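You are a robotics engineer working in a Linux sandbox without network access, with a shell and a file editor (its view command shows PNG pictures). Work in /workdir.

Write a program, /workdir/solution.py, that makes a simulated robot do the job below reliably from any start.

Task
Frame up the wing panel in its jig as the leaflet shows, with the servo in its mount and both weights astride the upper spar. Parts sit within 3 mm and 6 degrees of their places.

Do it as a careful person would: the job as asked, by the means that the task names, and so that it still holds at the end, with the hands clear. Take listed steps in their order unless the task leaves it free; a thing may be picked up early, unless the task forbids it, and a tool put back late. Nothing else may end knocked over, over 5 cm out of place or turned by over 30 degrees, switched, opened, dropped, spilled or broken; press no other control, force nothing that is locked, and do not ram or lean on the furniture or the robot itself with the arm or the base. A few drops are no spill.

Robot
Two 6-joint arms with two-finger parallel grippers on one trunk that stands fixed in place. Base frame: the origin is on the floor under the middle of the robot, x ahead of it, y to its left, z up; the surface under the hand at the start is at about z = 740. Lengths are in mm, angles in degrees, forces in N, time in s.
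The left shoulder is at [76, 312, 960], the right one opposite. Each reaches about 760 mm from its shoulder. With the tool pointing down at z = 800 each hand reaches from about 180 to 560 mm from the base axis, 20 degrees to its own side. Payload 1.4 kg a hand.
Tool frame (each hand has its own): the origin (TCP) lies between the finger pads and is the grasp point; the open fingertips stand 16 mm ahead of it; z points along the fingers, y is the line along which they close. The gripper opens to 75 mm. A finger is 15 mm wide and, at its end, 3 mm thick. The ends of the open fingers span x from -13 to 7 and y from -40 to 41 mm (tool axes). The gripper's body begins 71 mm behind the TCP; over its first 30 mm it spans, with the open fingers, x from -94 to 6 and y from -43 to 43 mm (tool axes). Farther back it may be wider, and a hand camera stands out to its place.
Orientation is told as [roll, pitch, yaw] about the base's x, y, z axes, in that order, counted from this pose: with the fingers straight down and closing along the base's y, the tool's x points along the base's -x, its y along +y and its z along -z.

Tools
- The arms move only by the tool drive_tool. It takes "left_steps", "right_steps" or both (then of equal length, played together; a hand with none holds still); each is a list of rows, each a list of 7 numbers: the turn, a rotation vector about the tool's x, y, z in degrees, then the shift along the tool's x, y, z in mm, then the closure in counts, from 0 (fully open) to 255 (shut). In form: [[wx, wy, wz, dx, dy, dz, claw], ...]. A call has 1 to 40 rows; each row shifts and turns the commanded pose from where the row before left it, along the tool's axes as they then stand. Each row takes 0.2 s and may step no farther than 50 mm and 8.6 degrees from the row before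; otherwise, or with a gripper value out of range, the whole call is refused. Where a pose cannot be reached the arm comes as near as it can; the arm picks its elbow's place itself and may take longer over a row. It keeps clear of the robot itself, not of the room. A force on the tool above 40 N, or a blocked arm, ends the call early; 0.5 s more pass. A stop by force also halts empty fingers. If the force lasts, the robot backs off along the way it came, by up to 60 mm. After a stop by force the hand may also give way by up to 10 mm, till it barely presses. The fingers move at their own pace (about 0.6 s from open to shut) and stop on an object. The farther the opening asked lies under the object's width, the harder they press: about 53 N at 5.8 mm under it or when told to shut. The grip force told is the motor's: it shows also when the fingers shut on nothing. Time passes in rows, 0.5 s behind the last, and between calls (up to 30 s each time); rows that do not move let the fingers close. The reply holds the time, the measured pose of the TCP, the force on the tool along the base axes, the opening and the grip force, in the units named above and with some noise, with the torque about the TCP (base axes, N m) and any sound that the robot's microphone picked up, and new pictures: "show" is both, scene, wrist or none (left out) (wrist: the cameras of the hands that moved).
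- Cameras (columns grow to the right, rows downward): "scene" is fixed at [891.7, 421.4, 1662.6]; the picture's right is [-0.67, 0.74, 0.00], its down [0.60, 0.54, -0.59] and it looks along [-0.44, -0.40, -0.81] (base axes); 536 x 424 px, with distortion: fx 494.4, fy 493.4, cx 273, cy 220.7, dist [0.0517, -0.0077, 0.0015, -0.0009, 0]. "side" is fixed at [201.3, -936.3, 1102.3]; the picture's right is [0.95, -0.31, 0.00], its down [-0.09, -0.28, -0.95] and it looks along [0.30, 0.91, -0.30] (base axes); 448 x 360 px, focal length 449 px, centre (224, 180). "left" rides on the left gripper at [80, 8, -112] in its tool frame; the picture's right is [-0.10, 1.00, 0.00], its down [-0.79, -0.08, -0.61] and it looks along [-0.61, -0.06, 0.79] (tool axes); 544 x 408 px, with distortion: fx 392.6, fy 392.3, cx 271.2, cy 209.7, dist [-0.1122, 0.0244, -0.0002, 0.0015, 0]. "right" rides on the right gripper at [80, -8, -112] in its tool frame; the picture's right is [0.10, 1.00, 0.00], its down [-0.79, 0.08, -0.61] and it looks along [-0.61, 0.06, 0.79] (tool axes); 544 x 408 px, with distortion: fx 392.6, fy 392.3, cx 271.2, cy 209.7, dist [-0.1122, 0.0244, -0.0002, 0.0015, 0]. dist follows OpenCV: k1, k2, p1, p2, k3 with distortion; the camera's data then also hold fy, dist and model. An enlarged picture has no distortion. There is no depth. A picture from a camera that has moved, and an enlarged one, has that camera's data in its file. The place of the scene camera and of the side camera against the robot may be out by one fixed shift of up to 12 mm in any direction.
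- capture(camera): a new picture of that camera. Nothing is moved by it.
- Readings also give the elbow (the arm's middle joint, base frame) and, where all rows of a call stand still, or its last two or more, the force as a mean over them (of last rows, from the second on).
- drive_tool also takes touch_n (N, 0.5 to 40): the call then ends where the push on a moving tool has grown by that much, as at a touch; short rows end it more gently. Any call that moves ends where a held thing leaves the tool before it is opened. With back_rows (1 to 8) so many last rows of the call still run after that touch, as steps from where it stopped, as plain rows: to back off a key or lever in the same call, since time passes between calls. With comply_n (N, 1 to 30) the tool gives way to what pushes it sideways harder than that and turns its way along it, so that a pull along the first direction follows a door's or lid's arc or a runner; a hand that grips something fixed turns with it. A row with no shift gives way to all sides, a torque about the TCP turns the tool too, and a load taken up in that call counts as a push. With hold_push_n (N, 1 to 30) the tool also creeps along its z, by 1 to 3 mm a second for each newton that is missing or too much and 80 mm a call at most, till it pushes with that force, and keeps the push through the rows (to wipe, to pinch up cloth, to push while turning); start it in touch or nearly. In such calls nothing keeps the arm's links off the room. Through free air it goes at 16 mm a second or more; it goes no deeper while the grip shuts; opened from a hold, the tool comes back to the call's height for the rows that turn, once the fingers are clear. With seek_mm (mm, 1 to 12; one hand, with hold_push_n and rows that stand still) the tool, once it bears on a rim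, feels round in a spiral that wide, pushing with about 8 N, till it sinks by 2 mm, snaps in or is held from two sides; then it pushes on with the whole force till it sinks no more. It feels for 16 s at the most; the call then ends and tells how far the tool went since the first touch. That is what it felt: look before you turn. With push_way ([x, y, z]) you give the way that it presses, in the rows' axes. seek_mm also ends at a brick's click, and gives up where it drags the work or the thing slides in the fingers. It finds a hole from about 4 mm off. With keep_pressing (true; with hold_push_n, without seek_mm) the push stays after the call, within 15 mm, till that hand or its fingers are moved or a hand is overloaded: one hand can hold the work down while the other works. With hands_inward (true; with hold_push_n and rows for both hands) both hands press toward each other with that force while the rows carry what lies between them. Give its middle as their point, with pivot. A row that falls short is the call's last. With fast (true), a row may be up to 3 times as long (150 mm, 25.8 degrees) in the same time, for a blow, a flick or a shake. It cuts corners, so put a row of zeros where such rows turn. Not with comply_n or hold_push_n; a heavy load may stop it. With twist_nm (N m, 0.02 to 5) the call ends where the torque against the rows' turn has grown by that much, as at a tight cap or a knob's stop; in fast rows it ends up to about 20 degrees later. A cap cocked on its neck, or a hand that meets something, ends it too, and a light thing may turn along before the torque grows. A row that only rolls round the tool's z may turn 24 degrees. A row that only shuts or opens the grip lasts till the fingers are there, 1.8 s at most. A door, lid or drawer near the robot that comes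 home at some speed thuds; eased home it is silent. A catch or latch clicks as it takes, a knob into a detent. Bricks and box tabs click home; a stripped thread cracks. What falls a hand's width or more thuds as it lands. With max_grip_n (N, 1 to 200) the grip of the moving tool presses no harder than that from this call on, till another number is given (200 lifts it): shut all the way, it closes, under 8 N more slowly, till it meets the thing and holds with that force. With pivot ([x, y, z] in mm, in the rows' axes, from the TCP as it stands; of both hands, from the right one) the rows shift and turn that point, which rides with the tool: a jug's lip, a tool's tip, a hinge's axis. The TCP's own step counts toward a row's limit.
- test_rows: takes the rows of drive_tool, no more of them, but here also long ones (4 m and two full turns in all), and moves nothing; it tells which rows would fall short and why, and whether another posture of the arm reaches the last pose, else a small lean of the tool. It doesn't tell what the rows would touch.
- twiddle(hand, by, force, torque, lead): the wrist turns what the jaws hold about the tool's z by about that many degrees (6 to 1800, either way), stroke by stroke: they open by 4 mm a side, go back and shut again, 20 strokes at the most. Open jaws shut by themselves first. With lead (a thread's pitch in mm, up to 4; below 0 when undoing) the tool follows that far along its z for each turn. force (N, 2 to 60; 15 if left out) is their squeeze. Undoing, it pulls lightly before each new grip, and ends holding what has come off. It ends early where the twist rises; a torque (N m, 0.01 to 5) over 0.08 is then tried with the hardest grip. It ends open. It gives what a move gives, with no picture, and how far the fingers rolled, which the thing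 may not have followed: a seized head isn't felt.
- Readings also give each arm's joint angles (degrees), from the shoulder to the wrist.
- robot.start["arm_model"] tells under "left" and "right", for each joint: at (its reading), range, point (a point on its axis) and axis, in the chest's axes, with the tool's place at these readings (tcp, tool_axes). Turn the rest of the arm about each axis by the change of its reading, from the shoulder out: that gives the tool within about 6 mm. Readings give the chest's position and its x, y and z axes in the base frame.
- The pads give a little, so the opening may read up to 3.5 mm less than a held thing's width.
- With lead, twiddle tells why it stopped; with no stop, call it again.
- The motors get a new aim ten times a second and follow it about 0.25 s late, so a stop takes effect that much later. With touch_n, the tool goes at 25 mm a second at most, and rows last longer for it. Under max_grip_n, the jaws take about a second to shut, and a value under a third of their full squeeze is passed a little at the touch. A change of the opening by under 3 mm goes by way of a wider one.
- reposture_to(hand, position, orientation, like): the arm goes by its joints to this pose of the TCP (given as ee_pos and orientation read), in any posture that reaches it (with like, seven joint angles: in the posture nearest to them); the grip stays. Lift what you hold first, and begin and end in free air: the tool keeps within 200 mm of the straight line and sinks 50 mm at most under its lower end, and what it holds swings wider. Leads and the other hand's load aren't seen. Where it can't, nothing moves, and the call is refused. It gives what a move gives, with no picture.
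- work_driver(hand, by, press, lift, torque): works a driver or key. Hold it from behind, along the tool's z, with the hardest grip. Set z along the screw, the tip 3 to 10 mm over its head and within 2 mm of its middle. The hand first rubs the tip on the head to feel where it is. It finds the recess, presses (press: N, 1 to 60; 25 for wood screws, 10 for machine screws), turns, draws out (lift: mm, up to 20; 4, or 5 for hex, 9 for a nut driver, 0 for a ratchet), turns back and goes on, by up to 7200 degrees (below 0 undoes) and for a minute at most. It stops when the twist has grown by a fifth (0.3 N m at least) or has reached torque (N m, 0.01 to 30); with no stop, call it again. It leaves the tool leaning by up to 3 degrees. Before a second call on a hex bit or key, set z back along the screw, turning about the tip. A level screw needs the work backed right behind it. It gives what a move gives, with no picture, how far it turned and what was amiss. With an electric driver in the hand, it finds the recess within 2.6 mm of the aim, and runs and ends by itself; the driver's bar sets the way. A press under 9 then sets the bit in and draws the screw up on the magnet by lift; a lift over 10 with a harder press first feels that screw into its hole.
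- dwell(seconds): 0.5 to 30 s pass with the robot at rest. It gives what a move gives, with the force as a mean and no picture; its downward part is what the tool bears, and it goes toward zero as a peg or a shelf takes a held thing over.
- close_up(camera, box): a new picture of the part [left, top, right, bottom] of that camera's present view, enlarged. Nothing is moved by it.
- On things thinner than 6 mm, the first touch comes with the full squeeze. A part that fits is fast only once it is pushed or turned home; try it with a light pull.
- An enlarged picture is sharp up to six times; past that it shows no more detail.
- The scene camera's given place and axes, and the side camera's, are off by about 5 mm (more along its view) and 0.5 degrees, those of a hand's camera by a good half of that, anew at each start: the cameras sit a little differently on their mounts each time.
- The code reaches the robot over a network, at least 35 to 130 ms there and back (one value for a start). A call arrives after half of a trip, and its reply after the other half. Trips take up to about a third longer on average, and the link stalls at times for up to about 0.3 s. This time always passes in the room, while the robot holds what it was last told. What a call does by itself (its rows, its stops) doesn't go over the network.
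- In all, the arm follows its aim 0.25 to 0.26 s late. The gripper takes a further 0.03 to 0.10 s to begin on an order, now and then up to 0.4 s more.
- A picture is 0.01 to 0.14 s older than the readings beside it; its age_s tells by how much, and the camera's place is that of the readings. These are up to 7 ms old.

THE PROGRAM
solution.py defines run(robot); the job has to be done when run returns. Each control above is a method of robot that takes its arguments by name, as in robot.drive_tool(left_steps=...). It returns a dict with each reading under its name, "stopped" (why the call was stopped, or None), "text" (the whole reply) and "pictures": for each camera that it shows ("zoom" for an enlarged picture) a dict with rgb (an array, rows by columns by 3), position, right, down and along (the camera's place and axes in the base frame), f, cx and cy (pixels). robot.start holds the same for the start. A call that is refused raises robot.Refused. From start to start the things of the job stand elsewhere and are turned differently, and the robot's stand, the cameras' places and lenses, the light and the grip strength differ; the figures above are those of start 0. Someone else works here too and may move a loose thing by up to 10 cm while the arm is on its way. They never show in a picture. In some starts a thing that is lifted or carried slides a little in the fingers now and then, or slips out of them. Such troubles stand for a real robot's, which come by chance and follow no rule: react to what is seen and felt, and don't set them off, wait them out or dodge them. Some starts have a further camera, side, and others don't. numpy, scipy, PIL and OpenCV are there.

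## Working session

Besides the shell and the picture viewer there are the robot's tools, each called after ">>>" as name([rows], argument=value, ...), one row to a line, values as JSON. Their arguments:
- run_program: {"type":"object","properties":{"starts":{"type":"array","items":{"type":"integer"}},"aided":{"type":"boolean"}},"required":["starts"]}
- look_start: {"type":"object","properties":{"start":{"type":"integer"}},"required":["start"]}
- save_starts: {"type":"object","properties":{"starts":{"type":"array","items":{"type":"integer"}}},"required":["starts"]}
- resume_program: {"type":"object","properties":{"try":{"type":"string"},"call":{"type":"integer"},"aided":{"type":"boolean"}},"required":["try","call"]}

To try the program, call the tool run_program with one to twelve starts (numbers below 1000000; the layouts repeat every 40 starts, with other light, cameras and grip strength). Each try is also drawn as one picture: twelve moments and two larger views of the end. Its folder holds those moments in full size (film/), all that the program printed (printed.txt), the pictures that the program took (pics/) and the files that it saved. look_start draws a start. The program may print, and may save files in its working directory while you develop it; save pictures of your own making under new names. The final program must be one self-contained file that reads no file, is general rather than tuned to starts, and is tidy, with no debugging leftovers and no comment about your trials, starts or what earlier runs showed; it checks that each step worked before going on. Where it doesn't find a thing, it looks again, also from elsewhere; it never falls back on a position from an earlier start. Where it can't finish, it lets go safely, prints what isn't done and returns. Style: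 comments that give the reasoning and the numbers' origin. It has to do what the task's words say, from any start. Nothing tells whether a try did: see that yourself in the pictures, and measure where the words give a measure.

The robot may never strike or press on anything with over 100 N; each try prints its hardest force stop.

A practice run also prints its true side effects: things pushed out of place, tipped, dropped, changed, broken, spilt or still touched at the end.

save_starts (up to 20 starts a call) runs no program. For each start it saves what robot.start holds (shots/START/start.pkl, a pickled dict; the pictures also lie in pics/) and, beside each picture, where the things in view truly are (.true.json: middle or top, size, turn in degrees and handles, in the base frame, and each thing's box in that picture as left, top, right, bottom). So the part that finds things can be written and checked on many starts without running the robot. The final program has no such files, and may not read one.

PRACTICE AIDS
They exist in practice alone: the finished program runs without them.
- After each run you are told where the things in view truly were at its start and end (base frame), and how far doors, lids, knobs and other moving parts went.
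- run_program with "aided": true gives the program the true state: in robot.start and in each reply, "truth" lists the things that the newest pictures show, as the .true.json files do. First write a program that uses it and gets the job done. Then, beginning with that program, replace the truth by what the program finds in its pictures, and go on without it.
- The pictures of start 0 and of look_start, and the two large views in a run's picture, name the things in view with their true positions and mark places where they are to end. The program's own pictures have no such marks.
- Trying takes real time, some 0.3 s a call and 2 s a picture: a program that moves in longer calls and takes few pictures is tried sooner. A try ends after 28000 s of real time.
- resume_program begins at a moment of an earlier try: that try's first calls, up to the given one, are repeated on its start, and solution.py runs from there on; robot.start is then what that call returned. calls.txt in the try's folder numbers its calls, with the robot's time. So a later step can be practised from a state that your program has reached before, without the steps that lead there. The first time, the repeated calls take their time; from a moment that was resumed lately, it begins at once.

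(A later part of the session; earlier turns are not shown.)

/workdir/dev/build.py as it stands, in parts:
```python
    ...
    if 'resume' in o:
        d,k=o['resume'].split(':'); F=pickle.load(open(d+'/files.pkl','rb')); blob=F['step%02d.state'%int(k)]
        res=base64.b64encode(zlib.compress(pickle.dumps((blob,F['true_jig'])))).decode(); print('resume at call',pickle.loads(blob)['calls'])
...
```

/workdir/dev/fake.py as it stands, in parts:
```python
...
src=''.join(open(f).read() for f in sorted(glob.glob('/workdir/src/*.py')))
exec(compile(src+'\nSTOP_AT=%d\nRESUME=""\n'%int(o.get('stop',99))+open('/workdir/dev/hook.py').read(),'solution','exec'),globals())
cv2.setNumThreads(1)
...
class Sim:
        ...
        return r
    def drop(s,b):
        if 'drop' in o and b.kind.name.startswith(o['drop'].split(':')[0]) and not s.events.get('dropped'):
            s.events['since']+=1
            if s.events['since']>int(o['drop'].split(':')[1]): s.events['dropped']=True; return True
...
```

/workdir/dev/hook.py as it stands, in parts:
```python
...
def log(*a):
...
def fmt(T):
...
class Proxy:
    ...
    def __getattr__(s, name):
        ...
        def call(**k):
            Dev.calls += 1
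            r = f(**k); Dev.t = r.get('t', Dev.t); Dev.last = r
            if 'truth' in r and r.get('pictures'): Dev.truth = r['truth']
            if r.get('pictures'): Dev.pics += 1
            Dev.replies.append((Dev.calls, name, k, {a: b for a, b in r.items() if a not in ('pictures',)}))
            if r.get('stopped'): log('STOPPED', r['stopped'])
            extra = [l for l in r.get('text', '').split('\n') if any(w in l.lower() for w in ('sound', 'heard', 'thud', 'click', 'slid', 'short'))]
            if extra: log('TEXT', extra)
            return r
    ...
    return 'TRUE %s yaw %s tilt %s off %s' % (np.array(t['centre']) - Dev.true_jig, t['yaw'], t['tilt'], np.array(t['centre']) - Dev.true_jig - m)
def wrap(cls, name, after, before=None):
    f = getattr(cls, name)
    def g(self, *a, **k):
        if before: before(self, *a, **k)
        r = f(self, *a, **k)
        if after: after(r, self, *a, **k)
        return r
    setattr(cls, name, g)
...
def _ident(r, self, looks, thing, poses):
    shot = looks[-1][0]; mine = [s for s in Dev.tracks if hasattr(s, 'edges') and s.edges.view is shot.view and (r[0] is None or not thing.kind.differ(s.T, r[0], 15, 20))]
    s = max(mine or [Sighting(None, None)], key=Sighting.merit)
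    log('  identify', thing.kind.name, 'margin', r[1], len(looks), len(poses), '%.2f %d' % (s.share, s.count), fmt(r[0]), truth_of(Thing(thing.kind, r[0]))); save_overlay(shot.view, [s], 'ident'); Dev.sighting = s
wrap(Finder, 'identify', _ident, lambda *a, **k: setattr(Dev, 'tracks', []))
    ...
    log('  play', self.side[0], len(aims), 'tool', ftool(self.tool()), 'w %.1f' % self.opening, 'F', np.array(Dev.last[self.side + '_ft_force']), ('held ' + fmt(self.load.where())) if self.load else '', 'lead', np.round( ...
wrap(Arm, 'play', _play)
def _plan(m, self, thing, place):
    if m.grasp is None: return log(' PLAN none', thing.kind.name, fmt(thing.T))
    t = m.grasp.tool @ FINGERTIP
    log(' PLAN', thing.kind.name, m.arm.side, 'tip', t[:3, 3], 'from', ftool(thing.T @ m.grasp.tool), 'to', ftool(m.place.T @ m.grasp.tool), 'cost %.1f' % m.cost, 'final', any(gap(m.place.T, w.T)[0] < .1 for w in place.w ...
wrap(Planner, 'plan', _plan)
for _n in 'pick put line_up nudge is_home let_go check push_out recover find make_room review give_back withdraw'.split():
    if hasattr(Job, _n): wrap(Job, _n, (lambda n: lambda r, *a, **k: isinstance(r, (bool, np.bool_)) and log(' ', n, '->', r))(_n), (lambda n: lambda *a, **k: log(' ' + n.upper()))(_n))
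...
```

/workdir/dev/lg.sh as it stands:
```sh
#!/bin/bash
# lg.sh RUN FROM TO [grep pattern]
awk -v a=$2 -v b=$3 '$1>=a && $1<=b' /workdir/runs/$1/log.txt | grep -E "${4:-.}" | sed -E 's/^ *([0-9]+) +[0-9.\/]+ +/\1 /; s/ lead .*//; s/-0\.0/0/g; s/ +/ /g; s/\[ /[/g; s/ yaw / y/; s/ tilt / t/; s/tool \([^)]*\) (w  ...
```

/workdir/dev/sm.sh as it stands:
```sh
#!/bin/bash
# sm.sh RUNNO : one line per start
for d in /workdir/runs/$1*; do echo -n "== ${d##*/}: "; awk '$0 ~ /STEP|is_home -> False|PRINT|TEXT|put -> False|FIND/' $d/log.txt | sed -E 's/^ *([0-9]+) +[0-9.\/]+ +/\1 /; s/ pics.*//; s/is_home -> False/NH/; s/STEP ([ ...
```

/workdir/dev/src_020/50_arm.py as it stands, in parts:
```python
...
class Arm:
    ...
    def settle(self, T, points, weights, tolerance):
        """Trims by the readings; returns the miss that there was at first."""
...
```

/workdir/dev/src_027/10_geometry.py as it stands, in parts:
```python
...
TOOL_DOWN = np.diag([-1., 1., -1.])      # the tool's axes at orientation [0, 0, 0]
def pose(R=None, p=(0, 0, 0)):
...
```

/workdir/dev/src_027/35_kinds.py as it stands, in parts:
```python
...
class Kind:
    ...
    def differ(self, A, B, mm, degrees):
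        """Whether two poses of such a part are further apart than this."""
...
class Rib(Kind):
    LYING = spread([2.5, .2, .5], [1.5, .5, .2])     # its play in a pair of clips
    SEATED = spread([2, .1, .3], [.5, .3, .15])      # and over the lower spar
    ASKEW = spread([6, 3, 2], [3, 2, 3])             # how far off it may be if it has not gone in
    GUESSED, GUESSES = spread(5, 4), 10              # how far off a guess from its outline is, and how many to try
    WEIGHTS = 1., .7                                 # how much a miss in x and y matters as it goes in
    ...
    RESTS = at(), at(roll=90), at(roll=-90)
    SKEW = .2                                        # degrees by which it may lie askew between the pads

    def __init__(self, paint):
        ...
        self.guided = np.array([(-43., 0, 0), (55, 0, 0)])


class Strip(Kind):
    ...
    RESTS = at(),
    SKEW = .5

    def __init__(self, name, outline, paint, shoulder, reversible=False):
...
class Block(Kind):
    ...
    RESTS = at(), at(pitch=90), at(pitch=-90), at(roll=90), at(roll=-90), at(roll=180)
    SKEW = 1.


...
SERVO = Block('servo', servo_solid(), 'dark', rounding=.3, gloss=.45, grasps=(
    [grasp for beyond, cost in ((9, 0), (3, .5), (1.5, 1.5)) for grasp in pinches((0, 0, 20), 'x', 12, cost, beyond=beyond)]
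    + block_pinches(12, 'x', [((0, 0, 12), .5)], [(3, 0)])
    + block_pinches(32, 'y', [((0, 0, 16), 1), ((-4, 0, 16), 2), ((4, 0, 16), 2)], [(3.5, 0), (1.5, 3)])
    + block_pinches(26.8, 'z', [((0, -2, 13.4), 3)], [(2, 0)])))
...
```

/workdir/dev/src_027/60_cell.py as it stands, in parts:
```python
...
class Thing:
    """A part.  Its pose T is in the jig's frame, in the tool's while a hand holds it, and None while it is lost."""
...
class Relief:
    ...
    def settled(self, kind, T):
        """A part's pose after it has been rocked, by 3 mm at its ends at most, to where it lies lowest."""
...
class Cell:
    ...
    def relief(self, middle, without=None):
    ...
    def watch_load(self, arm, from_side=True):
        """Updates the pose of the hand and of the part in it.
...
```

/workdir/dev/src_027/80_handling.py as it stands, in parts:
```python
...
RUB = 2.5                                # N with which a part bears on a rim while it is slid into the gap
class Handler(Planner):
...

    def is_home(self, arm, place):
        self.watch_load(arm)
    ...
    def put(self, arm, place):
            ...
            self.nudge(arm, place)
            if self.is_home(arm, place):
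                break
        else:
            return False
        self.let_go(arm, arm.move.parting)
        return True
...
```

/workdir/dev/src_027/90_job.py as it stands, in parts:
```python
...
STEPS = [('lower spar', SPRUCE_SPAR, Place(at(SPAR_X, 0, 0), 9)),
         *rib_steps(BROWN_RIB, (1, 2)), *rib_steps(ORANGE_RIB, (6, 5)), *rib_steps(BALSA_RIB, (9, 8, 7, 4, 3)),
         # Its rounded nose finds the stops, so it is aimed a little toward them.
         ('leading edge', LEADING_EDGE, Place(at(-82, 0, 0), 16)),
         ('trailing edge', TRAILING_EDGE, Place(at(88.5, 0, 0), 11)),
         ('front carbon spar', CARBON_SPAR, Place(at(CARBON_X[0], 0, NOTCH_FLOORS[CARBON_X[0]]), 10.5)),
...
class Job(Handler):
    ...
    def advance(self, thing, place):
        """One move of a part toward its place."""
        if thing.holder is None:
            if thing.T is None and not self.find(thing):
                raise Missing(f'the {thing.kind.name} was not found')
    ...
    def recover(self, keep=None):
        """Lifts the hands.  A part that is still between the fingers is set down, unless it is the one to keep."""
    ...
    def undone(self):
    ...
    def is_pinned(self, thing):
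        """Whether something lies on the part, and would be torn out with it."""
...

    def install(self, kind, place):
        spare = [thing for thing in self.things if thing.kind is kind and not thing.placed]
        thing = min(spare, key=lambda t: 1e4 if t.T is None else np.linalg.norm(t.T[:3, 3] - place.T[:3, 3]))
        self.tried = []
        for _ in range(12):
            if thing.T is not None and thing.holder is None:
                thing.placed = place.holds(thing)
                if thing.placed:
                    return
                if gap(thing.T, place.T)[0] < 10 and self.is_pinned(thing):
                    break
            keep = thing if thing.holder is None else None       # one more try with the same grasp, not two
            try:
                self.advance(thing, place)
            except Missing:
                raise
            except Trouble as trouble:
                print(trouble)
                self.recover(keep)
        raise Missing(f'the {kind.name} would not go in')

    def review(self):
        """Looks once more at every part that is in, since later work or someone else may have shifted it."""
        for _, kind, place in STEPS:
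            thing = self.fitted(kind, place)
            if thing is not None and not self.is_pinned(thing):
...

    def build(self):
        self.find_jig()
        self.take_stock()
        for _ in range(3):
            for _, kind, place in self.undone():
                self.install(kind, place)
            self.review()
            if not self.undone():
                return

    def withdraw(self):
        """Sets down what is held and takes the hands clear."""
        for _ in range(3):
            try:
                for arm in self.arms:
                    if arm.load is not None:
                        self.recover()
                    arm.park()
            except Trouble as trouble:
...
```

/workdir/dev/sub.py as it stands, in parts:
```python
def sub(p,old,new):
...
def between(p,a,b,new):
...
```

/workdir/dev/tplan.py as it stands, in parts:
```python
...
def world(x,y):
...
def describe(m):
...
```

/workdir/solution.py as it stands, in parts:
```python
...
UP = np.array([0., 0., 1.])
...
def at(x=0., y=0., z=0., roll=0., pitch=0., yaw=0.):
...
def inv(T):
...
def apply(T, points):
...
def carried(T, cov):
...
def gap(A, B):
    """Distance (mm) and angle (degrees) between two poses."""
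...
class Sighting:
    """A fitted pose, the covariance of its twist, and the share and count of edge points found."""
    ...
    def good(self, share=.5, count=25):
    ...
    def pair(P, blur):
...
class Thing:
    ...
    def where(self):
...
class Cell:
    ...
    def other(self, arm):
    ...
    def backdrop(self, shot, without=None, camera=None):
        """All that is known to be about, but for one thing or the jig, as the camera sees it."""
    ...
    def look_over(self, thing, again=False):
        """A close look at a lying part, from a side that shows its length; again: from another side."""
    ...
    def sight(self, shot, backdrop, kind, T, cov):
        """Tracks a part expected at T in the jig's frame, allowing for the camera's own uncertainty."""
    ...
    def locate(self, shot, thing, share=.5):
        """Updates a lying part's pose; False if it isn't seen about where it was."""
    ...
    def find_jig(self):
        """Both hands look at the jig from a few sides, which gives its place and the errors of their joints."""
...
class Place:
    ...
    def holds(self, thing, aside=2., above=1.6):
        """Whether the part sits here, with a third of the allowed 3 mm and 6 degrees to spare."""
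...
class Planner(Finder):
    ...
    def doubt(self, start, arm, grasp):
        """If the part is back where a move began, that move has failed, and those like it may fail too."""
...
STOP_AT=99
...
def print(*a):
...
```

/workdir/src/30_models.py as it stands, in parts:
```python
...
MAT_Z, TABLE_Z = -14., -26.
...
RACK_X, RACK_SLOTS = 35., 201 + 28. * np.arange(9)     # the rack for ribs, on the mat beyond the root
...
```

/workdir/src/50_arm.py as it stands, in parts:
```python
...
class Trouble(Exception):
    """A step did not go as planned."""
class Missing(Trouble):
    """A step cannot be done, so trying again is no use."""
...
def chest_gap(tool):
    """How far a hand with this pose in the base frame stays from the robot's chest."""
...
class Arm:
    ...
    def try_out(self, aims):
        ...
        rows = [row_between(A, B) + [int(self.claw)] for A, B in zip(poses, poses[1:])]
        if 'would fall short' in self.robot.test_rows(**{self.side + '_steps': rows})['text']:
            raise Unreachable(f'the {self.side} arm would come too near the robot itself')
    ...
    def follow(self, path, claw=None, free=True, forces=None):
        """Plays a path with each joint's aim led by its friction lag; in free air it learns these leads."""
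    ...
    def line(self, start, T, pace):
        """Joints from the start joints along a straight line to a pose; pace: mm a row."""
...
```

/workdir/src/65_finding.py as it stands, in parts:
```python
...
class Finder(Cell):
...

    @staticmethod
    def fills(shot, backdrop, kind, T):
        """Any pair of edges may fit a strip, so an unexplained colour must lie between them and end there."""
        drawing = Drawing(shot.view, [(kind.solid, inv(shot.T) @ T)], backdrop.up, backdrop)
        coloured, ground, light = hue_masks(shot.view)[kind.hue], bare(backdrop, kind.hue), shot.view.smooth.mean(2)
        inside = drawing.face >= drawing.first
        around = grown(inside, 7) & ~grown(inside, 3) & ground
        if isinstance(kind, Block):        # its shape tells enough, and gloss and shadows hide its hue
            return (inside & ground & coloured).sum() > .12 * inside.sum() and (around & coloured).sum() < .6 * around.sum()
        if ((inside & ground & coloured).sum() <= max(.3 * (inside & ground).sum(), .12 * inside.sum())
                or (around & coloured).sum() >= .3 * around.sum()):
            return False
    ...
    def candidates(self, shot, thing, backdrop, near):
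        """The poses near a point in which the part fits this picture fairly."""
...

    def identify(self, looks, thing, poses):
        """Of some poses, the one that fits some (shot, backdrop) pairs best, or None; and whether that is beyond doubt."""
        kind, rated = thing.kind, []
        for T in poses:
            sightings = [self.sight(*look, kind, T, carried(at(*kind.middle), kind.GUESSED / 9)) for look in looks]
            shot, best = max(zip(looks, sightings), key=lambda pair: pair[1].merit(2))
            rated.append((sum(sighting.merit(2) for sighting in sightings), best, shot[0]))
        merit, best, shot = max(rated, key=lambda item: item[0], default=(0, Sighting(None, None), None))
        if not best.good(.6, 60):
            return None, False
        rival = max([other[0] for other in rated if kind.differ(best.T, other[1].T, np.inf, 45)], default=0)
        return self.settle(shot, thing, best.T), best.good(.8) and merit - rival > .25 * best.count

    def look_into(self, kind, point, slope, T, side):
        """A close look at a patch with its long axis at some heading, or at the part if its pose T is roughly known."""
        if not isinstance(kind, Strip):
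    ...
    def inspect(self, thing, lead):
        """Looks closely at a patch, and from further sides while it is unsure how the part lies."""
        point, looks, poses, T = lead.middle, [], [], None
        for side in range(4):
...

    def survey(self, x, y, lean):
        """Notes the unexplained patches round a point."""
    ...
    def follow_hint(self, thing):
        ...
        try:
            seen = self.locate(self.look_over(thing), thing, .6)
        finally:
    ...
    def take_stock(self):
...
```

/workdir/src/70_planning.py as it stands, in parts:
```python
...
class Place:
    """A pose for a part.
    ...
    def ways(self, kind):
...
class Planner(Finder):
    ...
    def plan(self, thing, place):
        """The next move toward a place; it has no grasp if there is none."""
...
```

```bash
cd /workdir; grep -n -B1 -A2 "test_rows" runs/005_start2/solution.py | head -12; cat > /tmp/e.py <<'E'
exec(open('/workdir/dev/sub.py').read())
sub('50_arm.py',"if 'would fall short' in","if 'hand would fall short' in")
between('65_finding.py','    def identify(self','    def look_into(self','''    def identify(self, looks, thing, poses):
        """Of some poses, the sighting that fits some (shot, backdrop) pairs best, and whether that is beyond doubt."""
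        kind, rated = thing.kind, []
        for T in poses:
            sightings = [self.sight(*look, kind, T, carried(at(*kind.middle), kind.GUESSED / 9)) for look in looks]
            shot, best = max(zip(looks, sightings), key=lambda pair: pair[1].merit(2))
            rated.append((sum(sighting.merit(2) for sighting in sightings), best, shot[0]))
        merit, best, shot = max(rated, key=lambda item: item[0], default=(0, None, None))
        if best is None or not best.good(.6, 60):
            return Sighting(None, None), False
        rival = max([other[0] for other in rated if kind.differ(best.T, other[1].T, np.inf, 45)], default=0)
        best.T = self.settle(shot, thing, best.T)
        return best, best.good(.8) and merit - rival > .25 * best.count

''')
between('65_finding.py','''        point, looks, poses, T = lead.middle''','    def survey(self','''        point, looks, poses, best = lead.middle, [], [], Sighting(None, None)
        for side in range(4):
            try:
                shot = self.look_into(thing.kind, point, lead.slope, best.T, side)
            except Unreachable:
                continue
            looks.append((shot, self.backdrop(shot)))
            poses += self.candidates(shot, thing, looks[-1][1], point)
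            best, sure = self.identify(looks, thing, poses)
            if best.T is not None:
                aimed, point = point, apply(best.T, thing.kind.middle)
                if sure and np.linalg.norm((point - aimed)[:2]) < 40:
                    break
            elif len(looks) > 1 and not poses:
                break
        thing.T = best.T if best.good(thing.kind.KNOWN_BY) else None
        return thing.T is not None

''')
sub('65_finding.py',"self.locate(self.look_over(thing), thing, .6)","self.locate(self.look_over(thing), thing, thing.kind.KNOWN_BY)")
sub('35_kinds.py','''    SKEW = .2  ''','''    KNOWN_BY = .7                                    # the share of its edges that must show if it was lost
    SKEW = .2  ''')
sub('35_kinds.py','''    SKEW = .5
''','''    KNOWN_BY = .7
    SKEW = .5
''')
sub('35_kinds.py','''    SKEW = 1.
''','''    KNOWN_BY = .6
    SKEW = 1.
''')
sub('80_handling.py','''    def is_home(self, arm, place):''','''    @staticmethod
    def level_spar(arm, place):
        """A rib may roll the lower spar onto an edge.  Drawn across it, the rib's flat underside rolls it back."""
        stages = (0, 17, 0), (-9, 17, 0), (-9, 13, RUB), (-14, 8, RUB), (-14, 17, 0)      # x, z and press
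        path, forces = [arm.q], []
        for x, z, press in stages:
            path += arm.line(path[-1], place.T @ at(x, 0, z) @ inv(arm.load.T), 1. if press else 3.)
            forces += [-UP * press] * (len(path) - 1 - len(forces))
        arm.follow(path[1:], free=False, forces=forces)

    def is_home(self, arm, place):''')
sub('80_handling.py','''            if self.is_home(arm, place):
                break
        else:''','''            if self.is_home(arm, place):
                break
            if isinstance(thing.kind, Rib) and 3.5 < thing.where()[2, 3] < 7:      # in the clips, but not on the plate
                self.level_spar(arm, place)
        else:''')
between('90_job.py','    def install(self','    def review(self','''    def install(self, kind, place):
        """False if the part is not in its place after six moves or tries."""
        spare = [thing for thing in self.things if thing.kind is kind and not thing.placed]
        thing = min(spare, key=lambda t: 1e4 if t.T is None else np.linalg.norm(t.T[:3, 3] - place.T[:3, 3]))
        for tries_left in range(6, -1, -1):
            if thing.T is not None and thing.holder is None:
                thing.placed = place.holds(thing)
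                if thing.placed:
                    self.tried = []
                    return True
                if gap(thing.T, place.T)[0] < 10 and self.is_pinned(thing):
                    raise Missing(f'the {kind.name} is out of place under other parts')
            if tries_left:
                keep = thing if thing.holder is None and tries_left > 1 else None      # for one more try with this grasp
                try:
                    self.advance(thing, place)
                except Missing:
                    raise
                except Trouble as trouble:
                    print(trouble)
                    self.recover(keep)
        print(f'the {kind.name} would not go in')
        return False

''')
between('90_job.py','    def build(self','    def withdraw(self','''    def build(self):
        """Whenever a part will not go in, those before it are checked and, if need be, put in anew."""
        for _ in range(4):
            try:
                if not self.things:
                    self.find_jig()
                    self.take_stock()
                all(self.install(kind, place) for _, kind, place in self.undone())
                self.review()
                if not self.undone():
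                    return
            except Missing:
                raise
            except Trouble as trouble:
                print(trouble)
                self.recover()

''')
E
python3 /tmp/e.py; grep -n "self.things" src/65_finding.py | sed -n 1,20p
```

```text
47-        if p[2]<815: p[2]=815
48:        t=robot.test_rows(**{h+'_steps':X.rows(type('o',(),dict(cmd=dict(x.cmd),claw=x.claw))(),h,p,R,500,400)})
49-        if 'short' in t['text'] and 'no row' not in t['text'].lower(): print('skip',p.round(),yaw,pitch,t['text'][:200]); return
50-        x.go(h,p,[roll,pitch,yaw],**q); x.zoom(h,F)
214:        for hue in sorted({thing.kind.hue for thing in self.things if thing.T is None}):
275:        self.things = ribs
281:        self.things = [rib for rib in ribs if found[rib] is not None]
284:                   for rib in self.things]
286:            self.things[rib].kind = kinds[kind]
298:                             and sum(thing.kind is kind for thing in self.things) < KIT[kind]]
301:                        self.things.append(Thing(kind, sighting.T))
308:            self.things += [Thing(kind) for _ in range(count - sum(thing.kind is kind for thing in self.things))]
```

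```bash
cd /workdir; cat > /tmp/e.py <<'E'
exec(open('/workdir/dev/sub.py').read())
sub('90_job.py','''                if not self.things:
''','''                if len(self.things) < len(STEPS):
''')
sub('90_job.py','''                all(self.install(kind, place) for _, kind, place in self.undone())
''','''                for _, kind, place in self.undone():
                    if not self.install(kind, place):
                        break
''')
sub('90_job.py','''        if thing.holder is None:
            if thing.T is None and''','''        if any(arm.load not in (None, thing) for arm in self.arms):
            raise Trouble('a hand still holds another part')
        if thing.holder is None:
            if thing.T is None and''')
s=open('dev/hook.py').read()
s=s.replace("""    shot = looks[-1][0]; mine""","""    r = r[0].T, r[1], r[0]; shot = looks[-1][0]; mine""").replace("'%.2f %d' % (s.share, s.count), fmt(r[0]), truth_of","'%.2f %d' % (r[2].share, r[2].count), fmt(r[0]), truth_of")
s=s.replace("any(w in l.lower() for w in ('sound', 'heard', 'thud', 'click', 'slid', 'short'))]","any(w in l.lower() for w in ('sound', 'heard', 'thud', 'click', 'slid', 'short'))]\n            if name == 'test_rows': log('  test', r['text'][:250]); extra = []")
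s=s.replace("for _n in 'pick put line_up nudge","for _n in 'pick put line_up level_spar nudge")
s=s.replace("""def wrap(cls, name, after, before=None):
    f = getattr(cls, name)
    def g(self, *a, **k):
        if before: before(self, *a, **k)
        r = f(self, *a, **k)""","""def wrap(cls, name, after, before=None):
    f = getattr(cls, name); static = any(isinstance(c.__dict__.get(name), staticmethod) for c in cls.__mro__)
    def g(self, *a, **k):
        if before: before(self, *a, **k)
        r = f(*a, **k) if static else f(self, *a, **k)""")
s=s.replace("wrap(Arm, 'play', _play)","""wrap(Arm, 'play', _play)
def _follow(r, self, path, claw=None, free=True, forces=None):
    m = gap(self.chain.pose(path[-1]), self.chain.pose(self.q))[0]
    if free and m > 3: log('  miss %.1f F %.1f' % (m, self.force))
wrap(Arm, 'follow', _follow)""")
open('dev/hook.py','w').write(s)
s=open('dev/fake.py').read()
s=s.replace("    def drop(s,b):","    def test_rows(s,left_steps=None,right_steps=None):\n        assert len(left_steps or right_steps)<=40\n        return dict(text='no row falls short',stopped=None,pictures={})\n    def drop(s,b):")
open('dev/fake.py','w').write(s)
s=open('dev/build.py').read()
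s=s.replace("blob=F['step%02d.state'%int(k)]","blob=pickle.loads(F['%04d.snap'%int(k[1:])])['job'] if k[0]=='c' else F['step%02d.state'%int(k)]")
open('dev/build.py','w').write(s)
E
python3 /tmp/e.py; python3 dev/build.py; cat dev/why.py dev/mc.py; python3 dev/why.py "417,-60,SERVO,at(-219.4,94.1,-20,-76.4,89.8,114)" | tail -30
```

```text
import sys; sys.path.insert(0,'/workdir/dev')
from tplan import *
def why(x,y,kind,T):
    j=world(x,y); j.things=j.things[:15]; th=Thing(kind,T); j.things.append(th); th.T=T=j.relief(T[:3,3],th).settled(kind,T)
    s=Station(j.relief(T[:3,3],th),kind,Place(T,11,False))
    up=[g for g in kind.grasps if s.upright(g)]; room=[g for g in up if s.room(g)[0]<99]
    print(kind.name,(x,y),'upright',len(up),'room',len(room))
    for g in [g for g in room if j.left.headroom(T@g.tool,-np.inf)>=-15 and max(a.ease(T@g.tool) for a in j.arms)>0][:30]:
        tool=T@g.tool; e=Rotation.from_matrix(tool[:3,:3]@TOOL_DOWN).as_euler('xyz',degrees=True)
        print('   w',g.width,e.round(),'tip',(g.tool@FINGERTIP)[:3,3],'lean %.0f'%(180-tilt(g.tool)),'head %.0f'%j.left.headroom(tool,-np.inf),[ '%.0f'%a.ease(tool) for a in j.arms],s.room(g),['%.1f'%s.ease(a,g) for a in j.arms])
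    m=j.plan(th,[p for _,k,p in STEPS if k is kind][0]); print(m.cost,m.grasp)
why(*eval(sys.argv[1]))
"""mc.py SEED N [side] : planner on random block poses"""
import sys; sys.path.insert(0,'/workdir/dev')
from tplan import *
cv2.setNumThreads(1)
def settle(j,th):
    k=th.kind; m=th.middle(); r=j.relief(m,th); T=th.T
    def low(T): return shifted(T,-UP*r.clearance(apply(T,k.surface),-.5))
    T=low(T)
    for it in range(40):
        m=apply(T,k.middle); c=[low(swung(T,m,np.array([np.cos(a),np.sin(a),0])*2*DEG)) for a in np.arange(8)*45*DEG]
        b=min(c,key=lambda P:apply(P,k.middle)[2])
        if apply(b,k.middle)[2]>m[2]-.02: break
        T=b
    th.T=T
rng=np.random.default_rng(int(sys.argv[1])); fails=0
for n in range(int(sys.argv[2])):
    x,y=rng.choice([417,467,517]),rng.choice([-160,-110,-60,-10]); j=world(x,y); j.things=j.things[:15]
    i=rng.choice([15,16,17]) if len(sys.argv)<4 else rng.choice([16,17])
    for name,kind,place in STEPS[:i]:
        c=[t for t in j.things if t.kind is kind and not t.placed]
        if not c: j.things.append(Thing(kind)); c=j.things[-1:]
        c[0].T=place.T; c[0].placed=True
    name,kind,place=STEPS[i]
    px=rng.uniform(max(205-x,-222),-135) if rng.random()<.6 else rng.uniform(max(205-x,-215),max(215-x,-195)); py=rng.uniform(-200,430)
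    rest=kind.RESTS[rng.integers(1,3 if kind is SERVO else 5)] if len(sys.argv)>3 else at()
    if len(sys.argv)>3: px=rng.uniform(-228,-214); py=rng.uniform(-200,400)
    th=Thing(kind,at(px,py,20,yaw=rng.uniform(-180,180))@rest@at(*-kind.middle)); j.things.append(th); settle(j,th); T0=th.T; o=[]; t0=time.time(); ok=False
    for k in range(6):
        m=j.plan(th,place)
        if m.grasp is None: o.append('FAIL'); break
        ok=m.final=any(gap(m.place.T,w.T)[0]<.1 for w in place.ways(kind)); o.append(describe(m)); th.T=m.place.T if m.place.tipped is None else m.place.tipped
        if ok: break
    if not ok or len(o)>3 or m.cost>14: print('ok ' if ok else 'BAD',(x,y),kind.name,'base x %.0f'%(px+x),'at(%.0f,%.0f,%.1f,%.0f,%.0f,%.0f)'%(*T0[:3,3],*Rotation.from_matrix(T0[:3,:3]).as_euler('xyz',degrees=True)),'tilt %.0f'%tilt(T0),' '.join(o),'%.0fs'%(time.time()-t0),flush=True)
    fails+=not ok
print('fails',fails,'of',sys.argv[2])
servo (417, -60) upright 280 room 153
13.382108572568054 <dv.Grasp object at 0x7f9d32515190>
```

```bash
cd /workdir; cat dev/tplan.py; cat > /tmp/a.py <<'E'
import sys; sys.path.insert(0,'/workdir/dev')
from tplan import *
x,y,kind,T=417,-60,SERVO,at(-219.4,94.1,-20,-76.4,89.8,114)
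j=world(x,y); j.things=j.things[:16]; th=Thing(kind,T); j.things.append(th); th.T=T=j.relief(T[:3,3],th).settled(kind,T)
place=STEPS[16][2]
for k in range(5):
    m=j.plan(th,place)
    if m.grasp is None: print('FAIL'); break
    ok=m.final=any(gap(m.place.T,w.T)[0]<.1 for w in place.ways(kind)); print(describe(m), m.cost, m.grasp.width, chest_gap(j.calibration.jig@th.T@m.grasp.tool), Rotation.from_matrix((th.T@m.grasp.tool)[:3,:3]@TOOL_DOWN).as_euler('xyz',degrees=True)); th.T=m.place.T if m.place.tipped is None else m.place.tipped
    if ok: break
E
python3 /tmp/a.py
```

```text
import sys; sys.path.insert(0,'/workdir/dev')
from dv import *
order=[BALSA_RIB,ORANGE_RIB,BROWN_RIB,BALSA_RIB,BALSA_RIB,ORANGE_RIB,BALSA_RIB,BROWN_RIB,BALSA_RIB]
def world(x,y):
    j=Job(Fake(0)); j.calibration.jig=at(x,y,766); j.calibration.state[:]=0
    j.things=[Thing(k,at(35,yy,-14)) for k,yy in zip(order,RACK_SLOTS)]+[Thing(k,at(-35,yy,-2,yaw=90)) for k,yy in zip((SPRUCE_SPAR,CARBON_SPAR,SPRUCE_SPAR,CARBON_SPAR,LEADING_EDGE,TRAILING_EDGE),LANES)]
    j.things+=[Thing(MOUNT,at(-180,90,-14,yaw=50)),Thing(SERVO,at(-200,-100,-20,pitch=-90,yaw=10)),Thing(WEIGHT,at(-185,265,-14,yaw=30)),Thing(WEIGHT,at(-26,491,-26,yaw=100))]
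    return j
def describe(m):
    t=m.grasp.tool@FINGERTIP; R=(m.place.T@m.grasp.tool)[:3,:3]@TOOL_DOWN; e=Rotation.from_matrix(R).as_euler('xyz',degrees=True)
    return '%s(%.0f,%.0f,%.1f)p%.0f y%.0f c%.1f%s'%(m.arm.side[0].upper(),*t[:3,3],e[1],e[2],m.cost,'' if m.final else '>%.0f,%.0f'%(m.place.T[0,3],m.place.T[1,3])+('T' if m.place.tipped is not None else ''))
if __name__=='__main__':
  for x,y in eval(sys.argv[1]):
    j=world(x,y); t0=time.time(); out=[]
    for name,kind,place in STEPS:
        th=min([t for t in j.things if t.kind is kind and not t.placed],key=lambda t:np.linalg.norm(t.T[:3,3]-place.T[:3,3])); o=[]
        for k in range(3):
            m=j.plan(th,ON_TAILS if kind is TRAILING_EDGE else place)
            if m.grasp is None: o.append('FAIL'); break
            m.final=any(gap(m.place.T,w.T)[0]<.1 for w in (ON_TAILS if kind is TRAILING_EDGE else place).ways(kind)); o.append(describe(m)); th.T=m.place.T if m.place.tipped is None else m.place.tipped
            if m.final: break
        th.T=place.T; th.placed=True; out.append(name.replace(' rib in slot','')[:9]+':'+' '.join(o))
    print((x,y),round(time.time()-t0),'s',' | '.join(out))
R(-3,-0,16.6)p25 y-90 c16.4>-150,-118 16.382108572568054 32 3.1325077162497337 [ 0.21 25.05 10.49]
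R(-1,0,14.2)p-43 y90 c6.5>-150,-109T 6.461767903418101 32 40.0 [ 0. 30. 90.]
R(1,0,12.6)p-10 y0 c2.2 2.1632655747758323 32 40.0 [  0. -10.  90.]
```

```bash
cd /workdir; dev/lg.sh 027_start90 44 64 | cut -c1-150; cat > dev/x2.py <<'E'

_install = Job.install
def x_install(self, kind, place):
    Job2 = type(self); Job2.install = _install
    arm = [a for a in self.arms if a.load is not None][0]; thing = arm.load
    arm.move.place, arm.move.origin, arm.move.opening, arm.move.parting = place, Place(at(RACK_X, 257, MAT_Z), 11), 20, 20
    self.watch_load(arm)
    self.level_spar(arm, place)
    self.watch_load(arm)
    global STOP_AT; STOP_AT = 3
    return self.install(kind, place)
Job.install = x_install
E
python3 dev/build.py resume=runs/027_start90:c61 extra=dev/x2.py
```

```text
44 play r 3 tool (-25.2 -19.2 19.6|-0.1 0.0 89.6) w 24.1 F [-0.4 -0.2 -0.1] 
44 put -> T
45 play r 8 tool (-24.2 -18.7 50.1|-0.2 -0.1 89.6) w 24.1 F [-3.6 -2.5 -0.1] 
45 CHECK
46 look l 0.91 843 [0. 0. 0.]
46 locate l spruce spar T 1.00 184 [184|178] (-25.0 0.5 -0.2|0 0.1 179.9) TRUE [-25. 1. 4.] y90.0 t0 off [-0. 0.5 0.2]
46 STEP 1 brown rib in slot 1 pics 21
46 PLAN brown rib left tip [-28. 0. 20.] from (1.4 257.0 21.1|0.0 -15.0 0.0) to (-33.6 152.0 35.1|0.0 -15.0 0.0) cost 7.5 final T open 20 9
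46 PICK
47 play r 37 tool (-148.6 -400.1 170.0|0.1 -40.0 43.1) w 74.7 F [0.1 1.5 -0.4] 
48 look r 0.97 684 [2. -0.3 0.4]
49 play l 30 tool (-0.7 257.9 40.1|0.2 -14.7 0.0) w 19.6 F [-0.1 0. 0.9] 
50 look l 0.89 748 [-1.8 -0.4 -0.4]
50 locate l brown rib T 0.68 71 (35.0 256.7 -14.1|-0.8 0.1 -0.1) TRUE [35. 257. 0.] y-90.0 t0 off [0. 0.1 0.3]
51 play l 9 tool (1.7 258.0 20.9|-0.8 -14.9 0.2) w 19.6 F [1. -0.5 0. ] 
52 look l 0.92 694 [-0.9 -0.6 -0.3]
52 locate l brown rib T 0.59 61 (34.9 256.8 -14.2|-0.4 0.1 -0.1) TRUE [35. 257. 0.] y-90.0 t0 off [0.1 0.1 0.4]
53 play l 3 tool (0.9 257.7 20.9|-0.8 -14.7 0.3) w 3.3 F [-0.4 -0.5 0.5] 
53 PUT
54 play l 22 w 3.3 F [-0.6 0.1 0.7] held (-0.2 151.2 37.9|-0.3 0.1 0.0)
55 look l 0.96 497 [-0.2 1. -0.3]
55 load own T 0.83 44 (-0.6 152.0 37.7|-0.1 0.2 0.4) slid [-0.1 -0.2 -0.2] TRUE [-1. 152. 52.] y-90.0 t0 off [-0.4 -0.1 0.5]
56 look r 0.82 266 [0. -0.1 -0. ]
56 load side T 0.93 100 [92|84] (-0.6 152.0 38.1|-0.1 0.1 0.4) slid [-0.1 -0.1 -0.4] TRUE [-1. 152. 52.] y-90.0 t0 off [-0.4 -0.1 0.1]
56 LINE_UP
57 play l 15 w 3.3 F [0.2 0. 0.9] held (0.1 152.5 11.7|-0.1 0.0 -0.1)
58 look l 0.88 466 [-1. -0.4 -0.4]
58 load own T 0.81 43 (-0.9 152.1 11.3|0.0 0.2 -0.1) slid [-0.1 -0.2 -0.2] TRUE [-1. 152. 26.] y-90.0 t0 off [-0.2 -0.1 0.9]
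59 play l 14 w 3.3 F [-2.3 0.6 4.3] held (0.7 151.1 5.0|-0.2 -0.3 -0.2)
59 IS_HOME
60 look l 0.88 462 [-0. 0.4 0.3]
60 load own T 0.87 46 (0.9 151.6 5.4|0 -0.3 -0.2) slid [-0.2 -0.1 -0.2] TRUE [1. 151. 20.] y-90.0 t0 off [0.2 -0.6 0.8]
61 look r 0.80 339 [-0.1 -0.1 -0.3]
61 load side T 0.50 70 [1|3] (0.9 151.6 5.4|0 -0.2 -0.2) slid [0.1 -0.1 0. ] TRUE [1. 151. 20.] y-90.0 t0 off [0.1 -0.6 0.8]
61 is_home -> False
61 NUDGE
62 play l 23 w 3.3 F [2.5 -1.4 3.6] held (-0.6 151.3 5.6|0 0 -0.3)
62 IS_HOME
63 look l 0.88 466 [-0. 0.3 -0.3]
63 load own T 0.70 37 (-0.4 152.0 5.2|0.1 0.1 -0.3) slid [-0.1 -0.1 -0.2] TRUE [0. 152. 20.] y-90.0 t0 off [0.4 -0. 1. ]
64 look r 0.82 350 [-0.1 -0.1 -0.2]
64 load side T 0.50 69 [0|0] (-0.3 152.0 5.2|0.1 -0.1 -0.3) slid [-0.2 -0. 0.1] TRUE [0. 152. 20.] y-90.0 t0 off [0.3 -0. 1. ]
64 is_home -> False
64 LINE_UP
resume at call 61
```

>>> resume_program(try="027_start90", call=61, aided=true)

```text
start 90: the program ran to its end; ended at 182 s after 36 calls; force stops 0; side effects: none; picture: runs/029_start90/film.png
truly, at the start (base frame, mm): brown root rib middle [452.0, 147.0, 766.0], turned -90.0 degrees; brown root rib middle [452.0, 287.0, 766.0], turned -90.0 degrees; balsa rib middle [452.0, 315.0, 766.0], turned -90.0 degrees; balsa rib middle [452.0, 91.0, 766.0], turned -90.0 degrees; orange servo rib middle [452.0, 231.0, 766.0], turned -90.0 degrees; orange servo rib middle [452.0, 119.0, 766.0], turned -90.0 degrees; balsa rib middle [452.0, 203.0, 766.0], turned -90.0 degrees; balsa rib middle [452.0, 259.0, 766.0], turned -90.0 degrees; balsa rib middle [452.0, 175.0, 766.0], turned -90.0 degrees; spruce spar middle [382.0, -332.0, 768.0], turned 0.0 degrees; spruce spar middle [382.0, -406.0, 768.0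], turned 0.0 degrees; carbon spar middle [382.0, -369.0, 767.0], turned 0.0 degrees; carbon spar middle [382.0, -443.0, 767.0], turned 0.0 degrees; leading edge strip middle [382.0, -480.0, 770.0], turned 0.0 degrees; trailing edge strip middle [382.0, -524.0, 768.0], turned 0.0 degrees; servo mount middle [211.0, 191.0, 754.0], turned 85.0 degrees
truly, at the end (base frame, mm): brown root rib middle [418.0, 42.0, 780.0], turned -90.0 degrees; brown root rib middle [418.0, 4.0, 780.0], turned -90.0 degrees; balsa rib middle [452.0, 315.0, 766.0], turned -90.0 degrees; balsa rib middle [452.0, 91.0, 766.0], turned -90.0 degrees; orange servo rib middle [452.0, 231.0, 766.0], turned -90.0 degrees; orange servo rib middle [452.0, 119.0, 766.0], turned -90.0 degrees; balsa rib middle [452.0, 203.0, 766.0], turned -90.0 degrees; balsa rib middle [452.0, 259.0, 766.0], turned -90.0 degrees; balsa rib middle [452.0, 175.0, 766.0], turned -90.0 degrees; spruce spar middle [392.0, -109.0, 770.0], turned 90.0 degrees; spruce spar middle [382.0, -406.0, 768.0], turned 0.0 degrees; carbon spar middle [382.0, -369.0, 767.0], turned 0.0 degrees; carbon spar middle [382.0, -443.0, 767.0], turned 0.0 degrees; leading edge strip middle [382.0, -480.0, 770.0], turned 0.0 degrees; trailing edge strip middle [382.0, -524.0, 768.0], turned 0.0 degrees; servo mount middle [211.0, 191.0, 754.0], turned 86.0 degrees
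[97] halted
calls 97 pics 18 t 182 real 105
```

```bash
cd /workdir; python3 dev/build.py; (python3 dev/tplan.py "[(417,-60),(517,-10),(467,-160)]" > /tmp/tplan.txt 2>&1; python3 dev/mc.py 1 40 > /tmp/mc1.txt 2>&1; python3 dev/mc.py 2 25 side > /tmp/mc2.txt 2>&1) & dev/sm.sh 027_start82; dev/sm.sh 027_start9[17]
```

```text
== 027_start82: 21 S0;45 S1;62 NH;68 S2;83 NH;89 S3;108 S4;124 NH;130 S5;150 S6;167 NH;193 S7;212 NH;238 S8;257 S9;274 S10;298 S11;325 S12;362 S13;381 S14;400 S15;400 FIND;406 FIND;425 FIND;430 FIND;456 NH;459 NH;466 NH;469 NH;476 NH;479 NH;485 NH;488 NH;488 put -> False;516 S16;569 S17;585 NH;588 NH;596 NH;599 NH;607 S18;657 The panel is framed up.;
== 027_start91: 21 S0;40 S1;61 S2;78 S3;93 NH;99 S4;114 NH;120 S5;146 S6;183 S7;220 S8;239 S9;252 NH;258 S10;281 S11;307 S12;326 S13;345 S14;363 S15;363 FIND;369 FIND;371 FIND;377 FIND;426 S16;446 S17;486 the weight is not where it was;487 FIND;513 S18;563 The panel is framed up.;
== 027_start97: 21 S0;40 S1;58 S2;75 S3;98 S4;117 S5;132 NH;162 S6;200 S7;237 S8;255 S9;269 NH;275 S10;299 S11;342 S12;361 S13;386 S14;403 S15;403 FIND;409 FIND;429 FIND;434 FIND;456 S16;478 S17;481 the weight is not where it was;482 FIND;505 S18;558 The panel is framed up.;
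```

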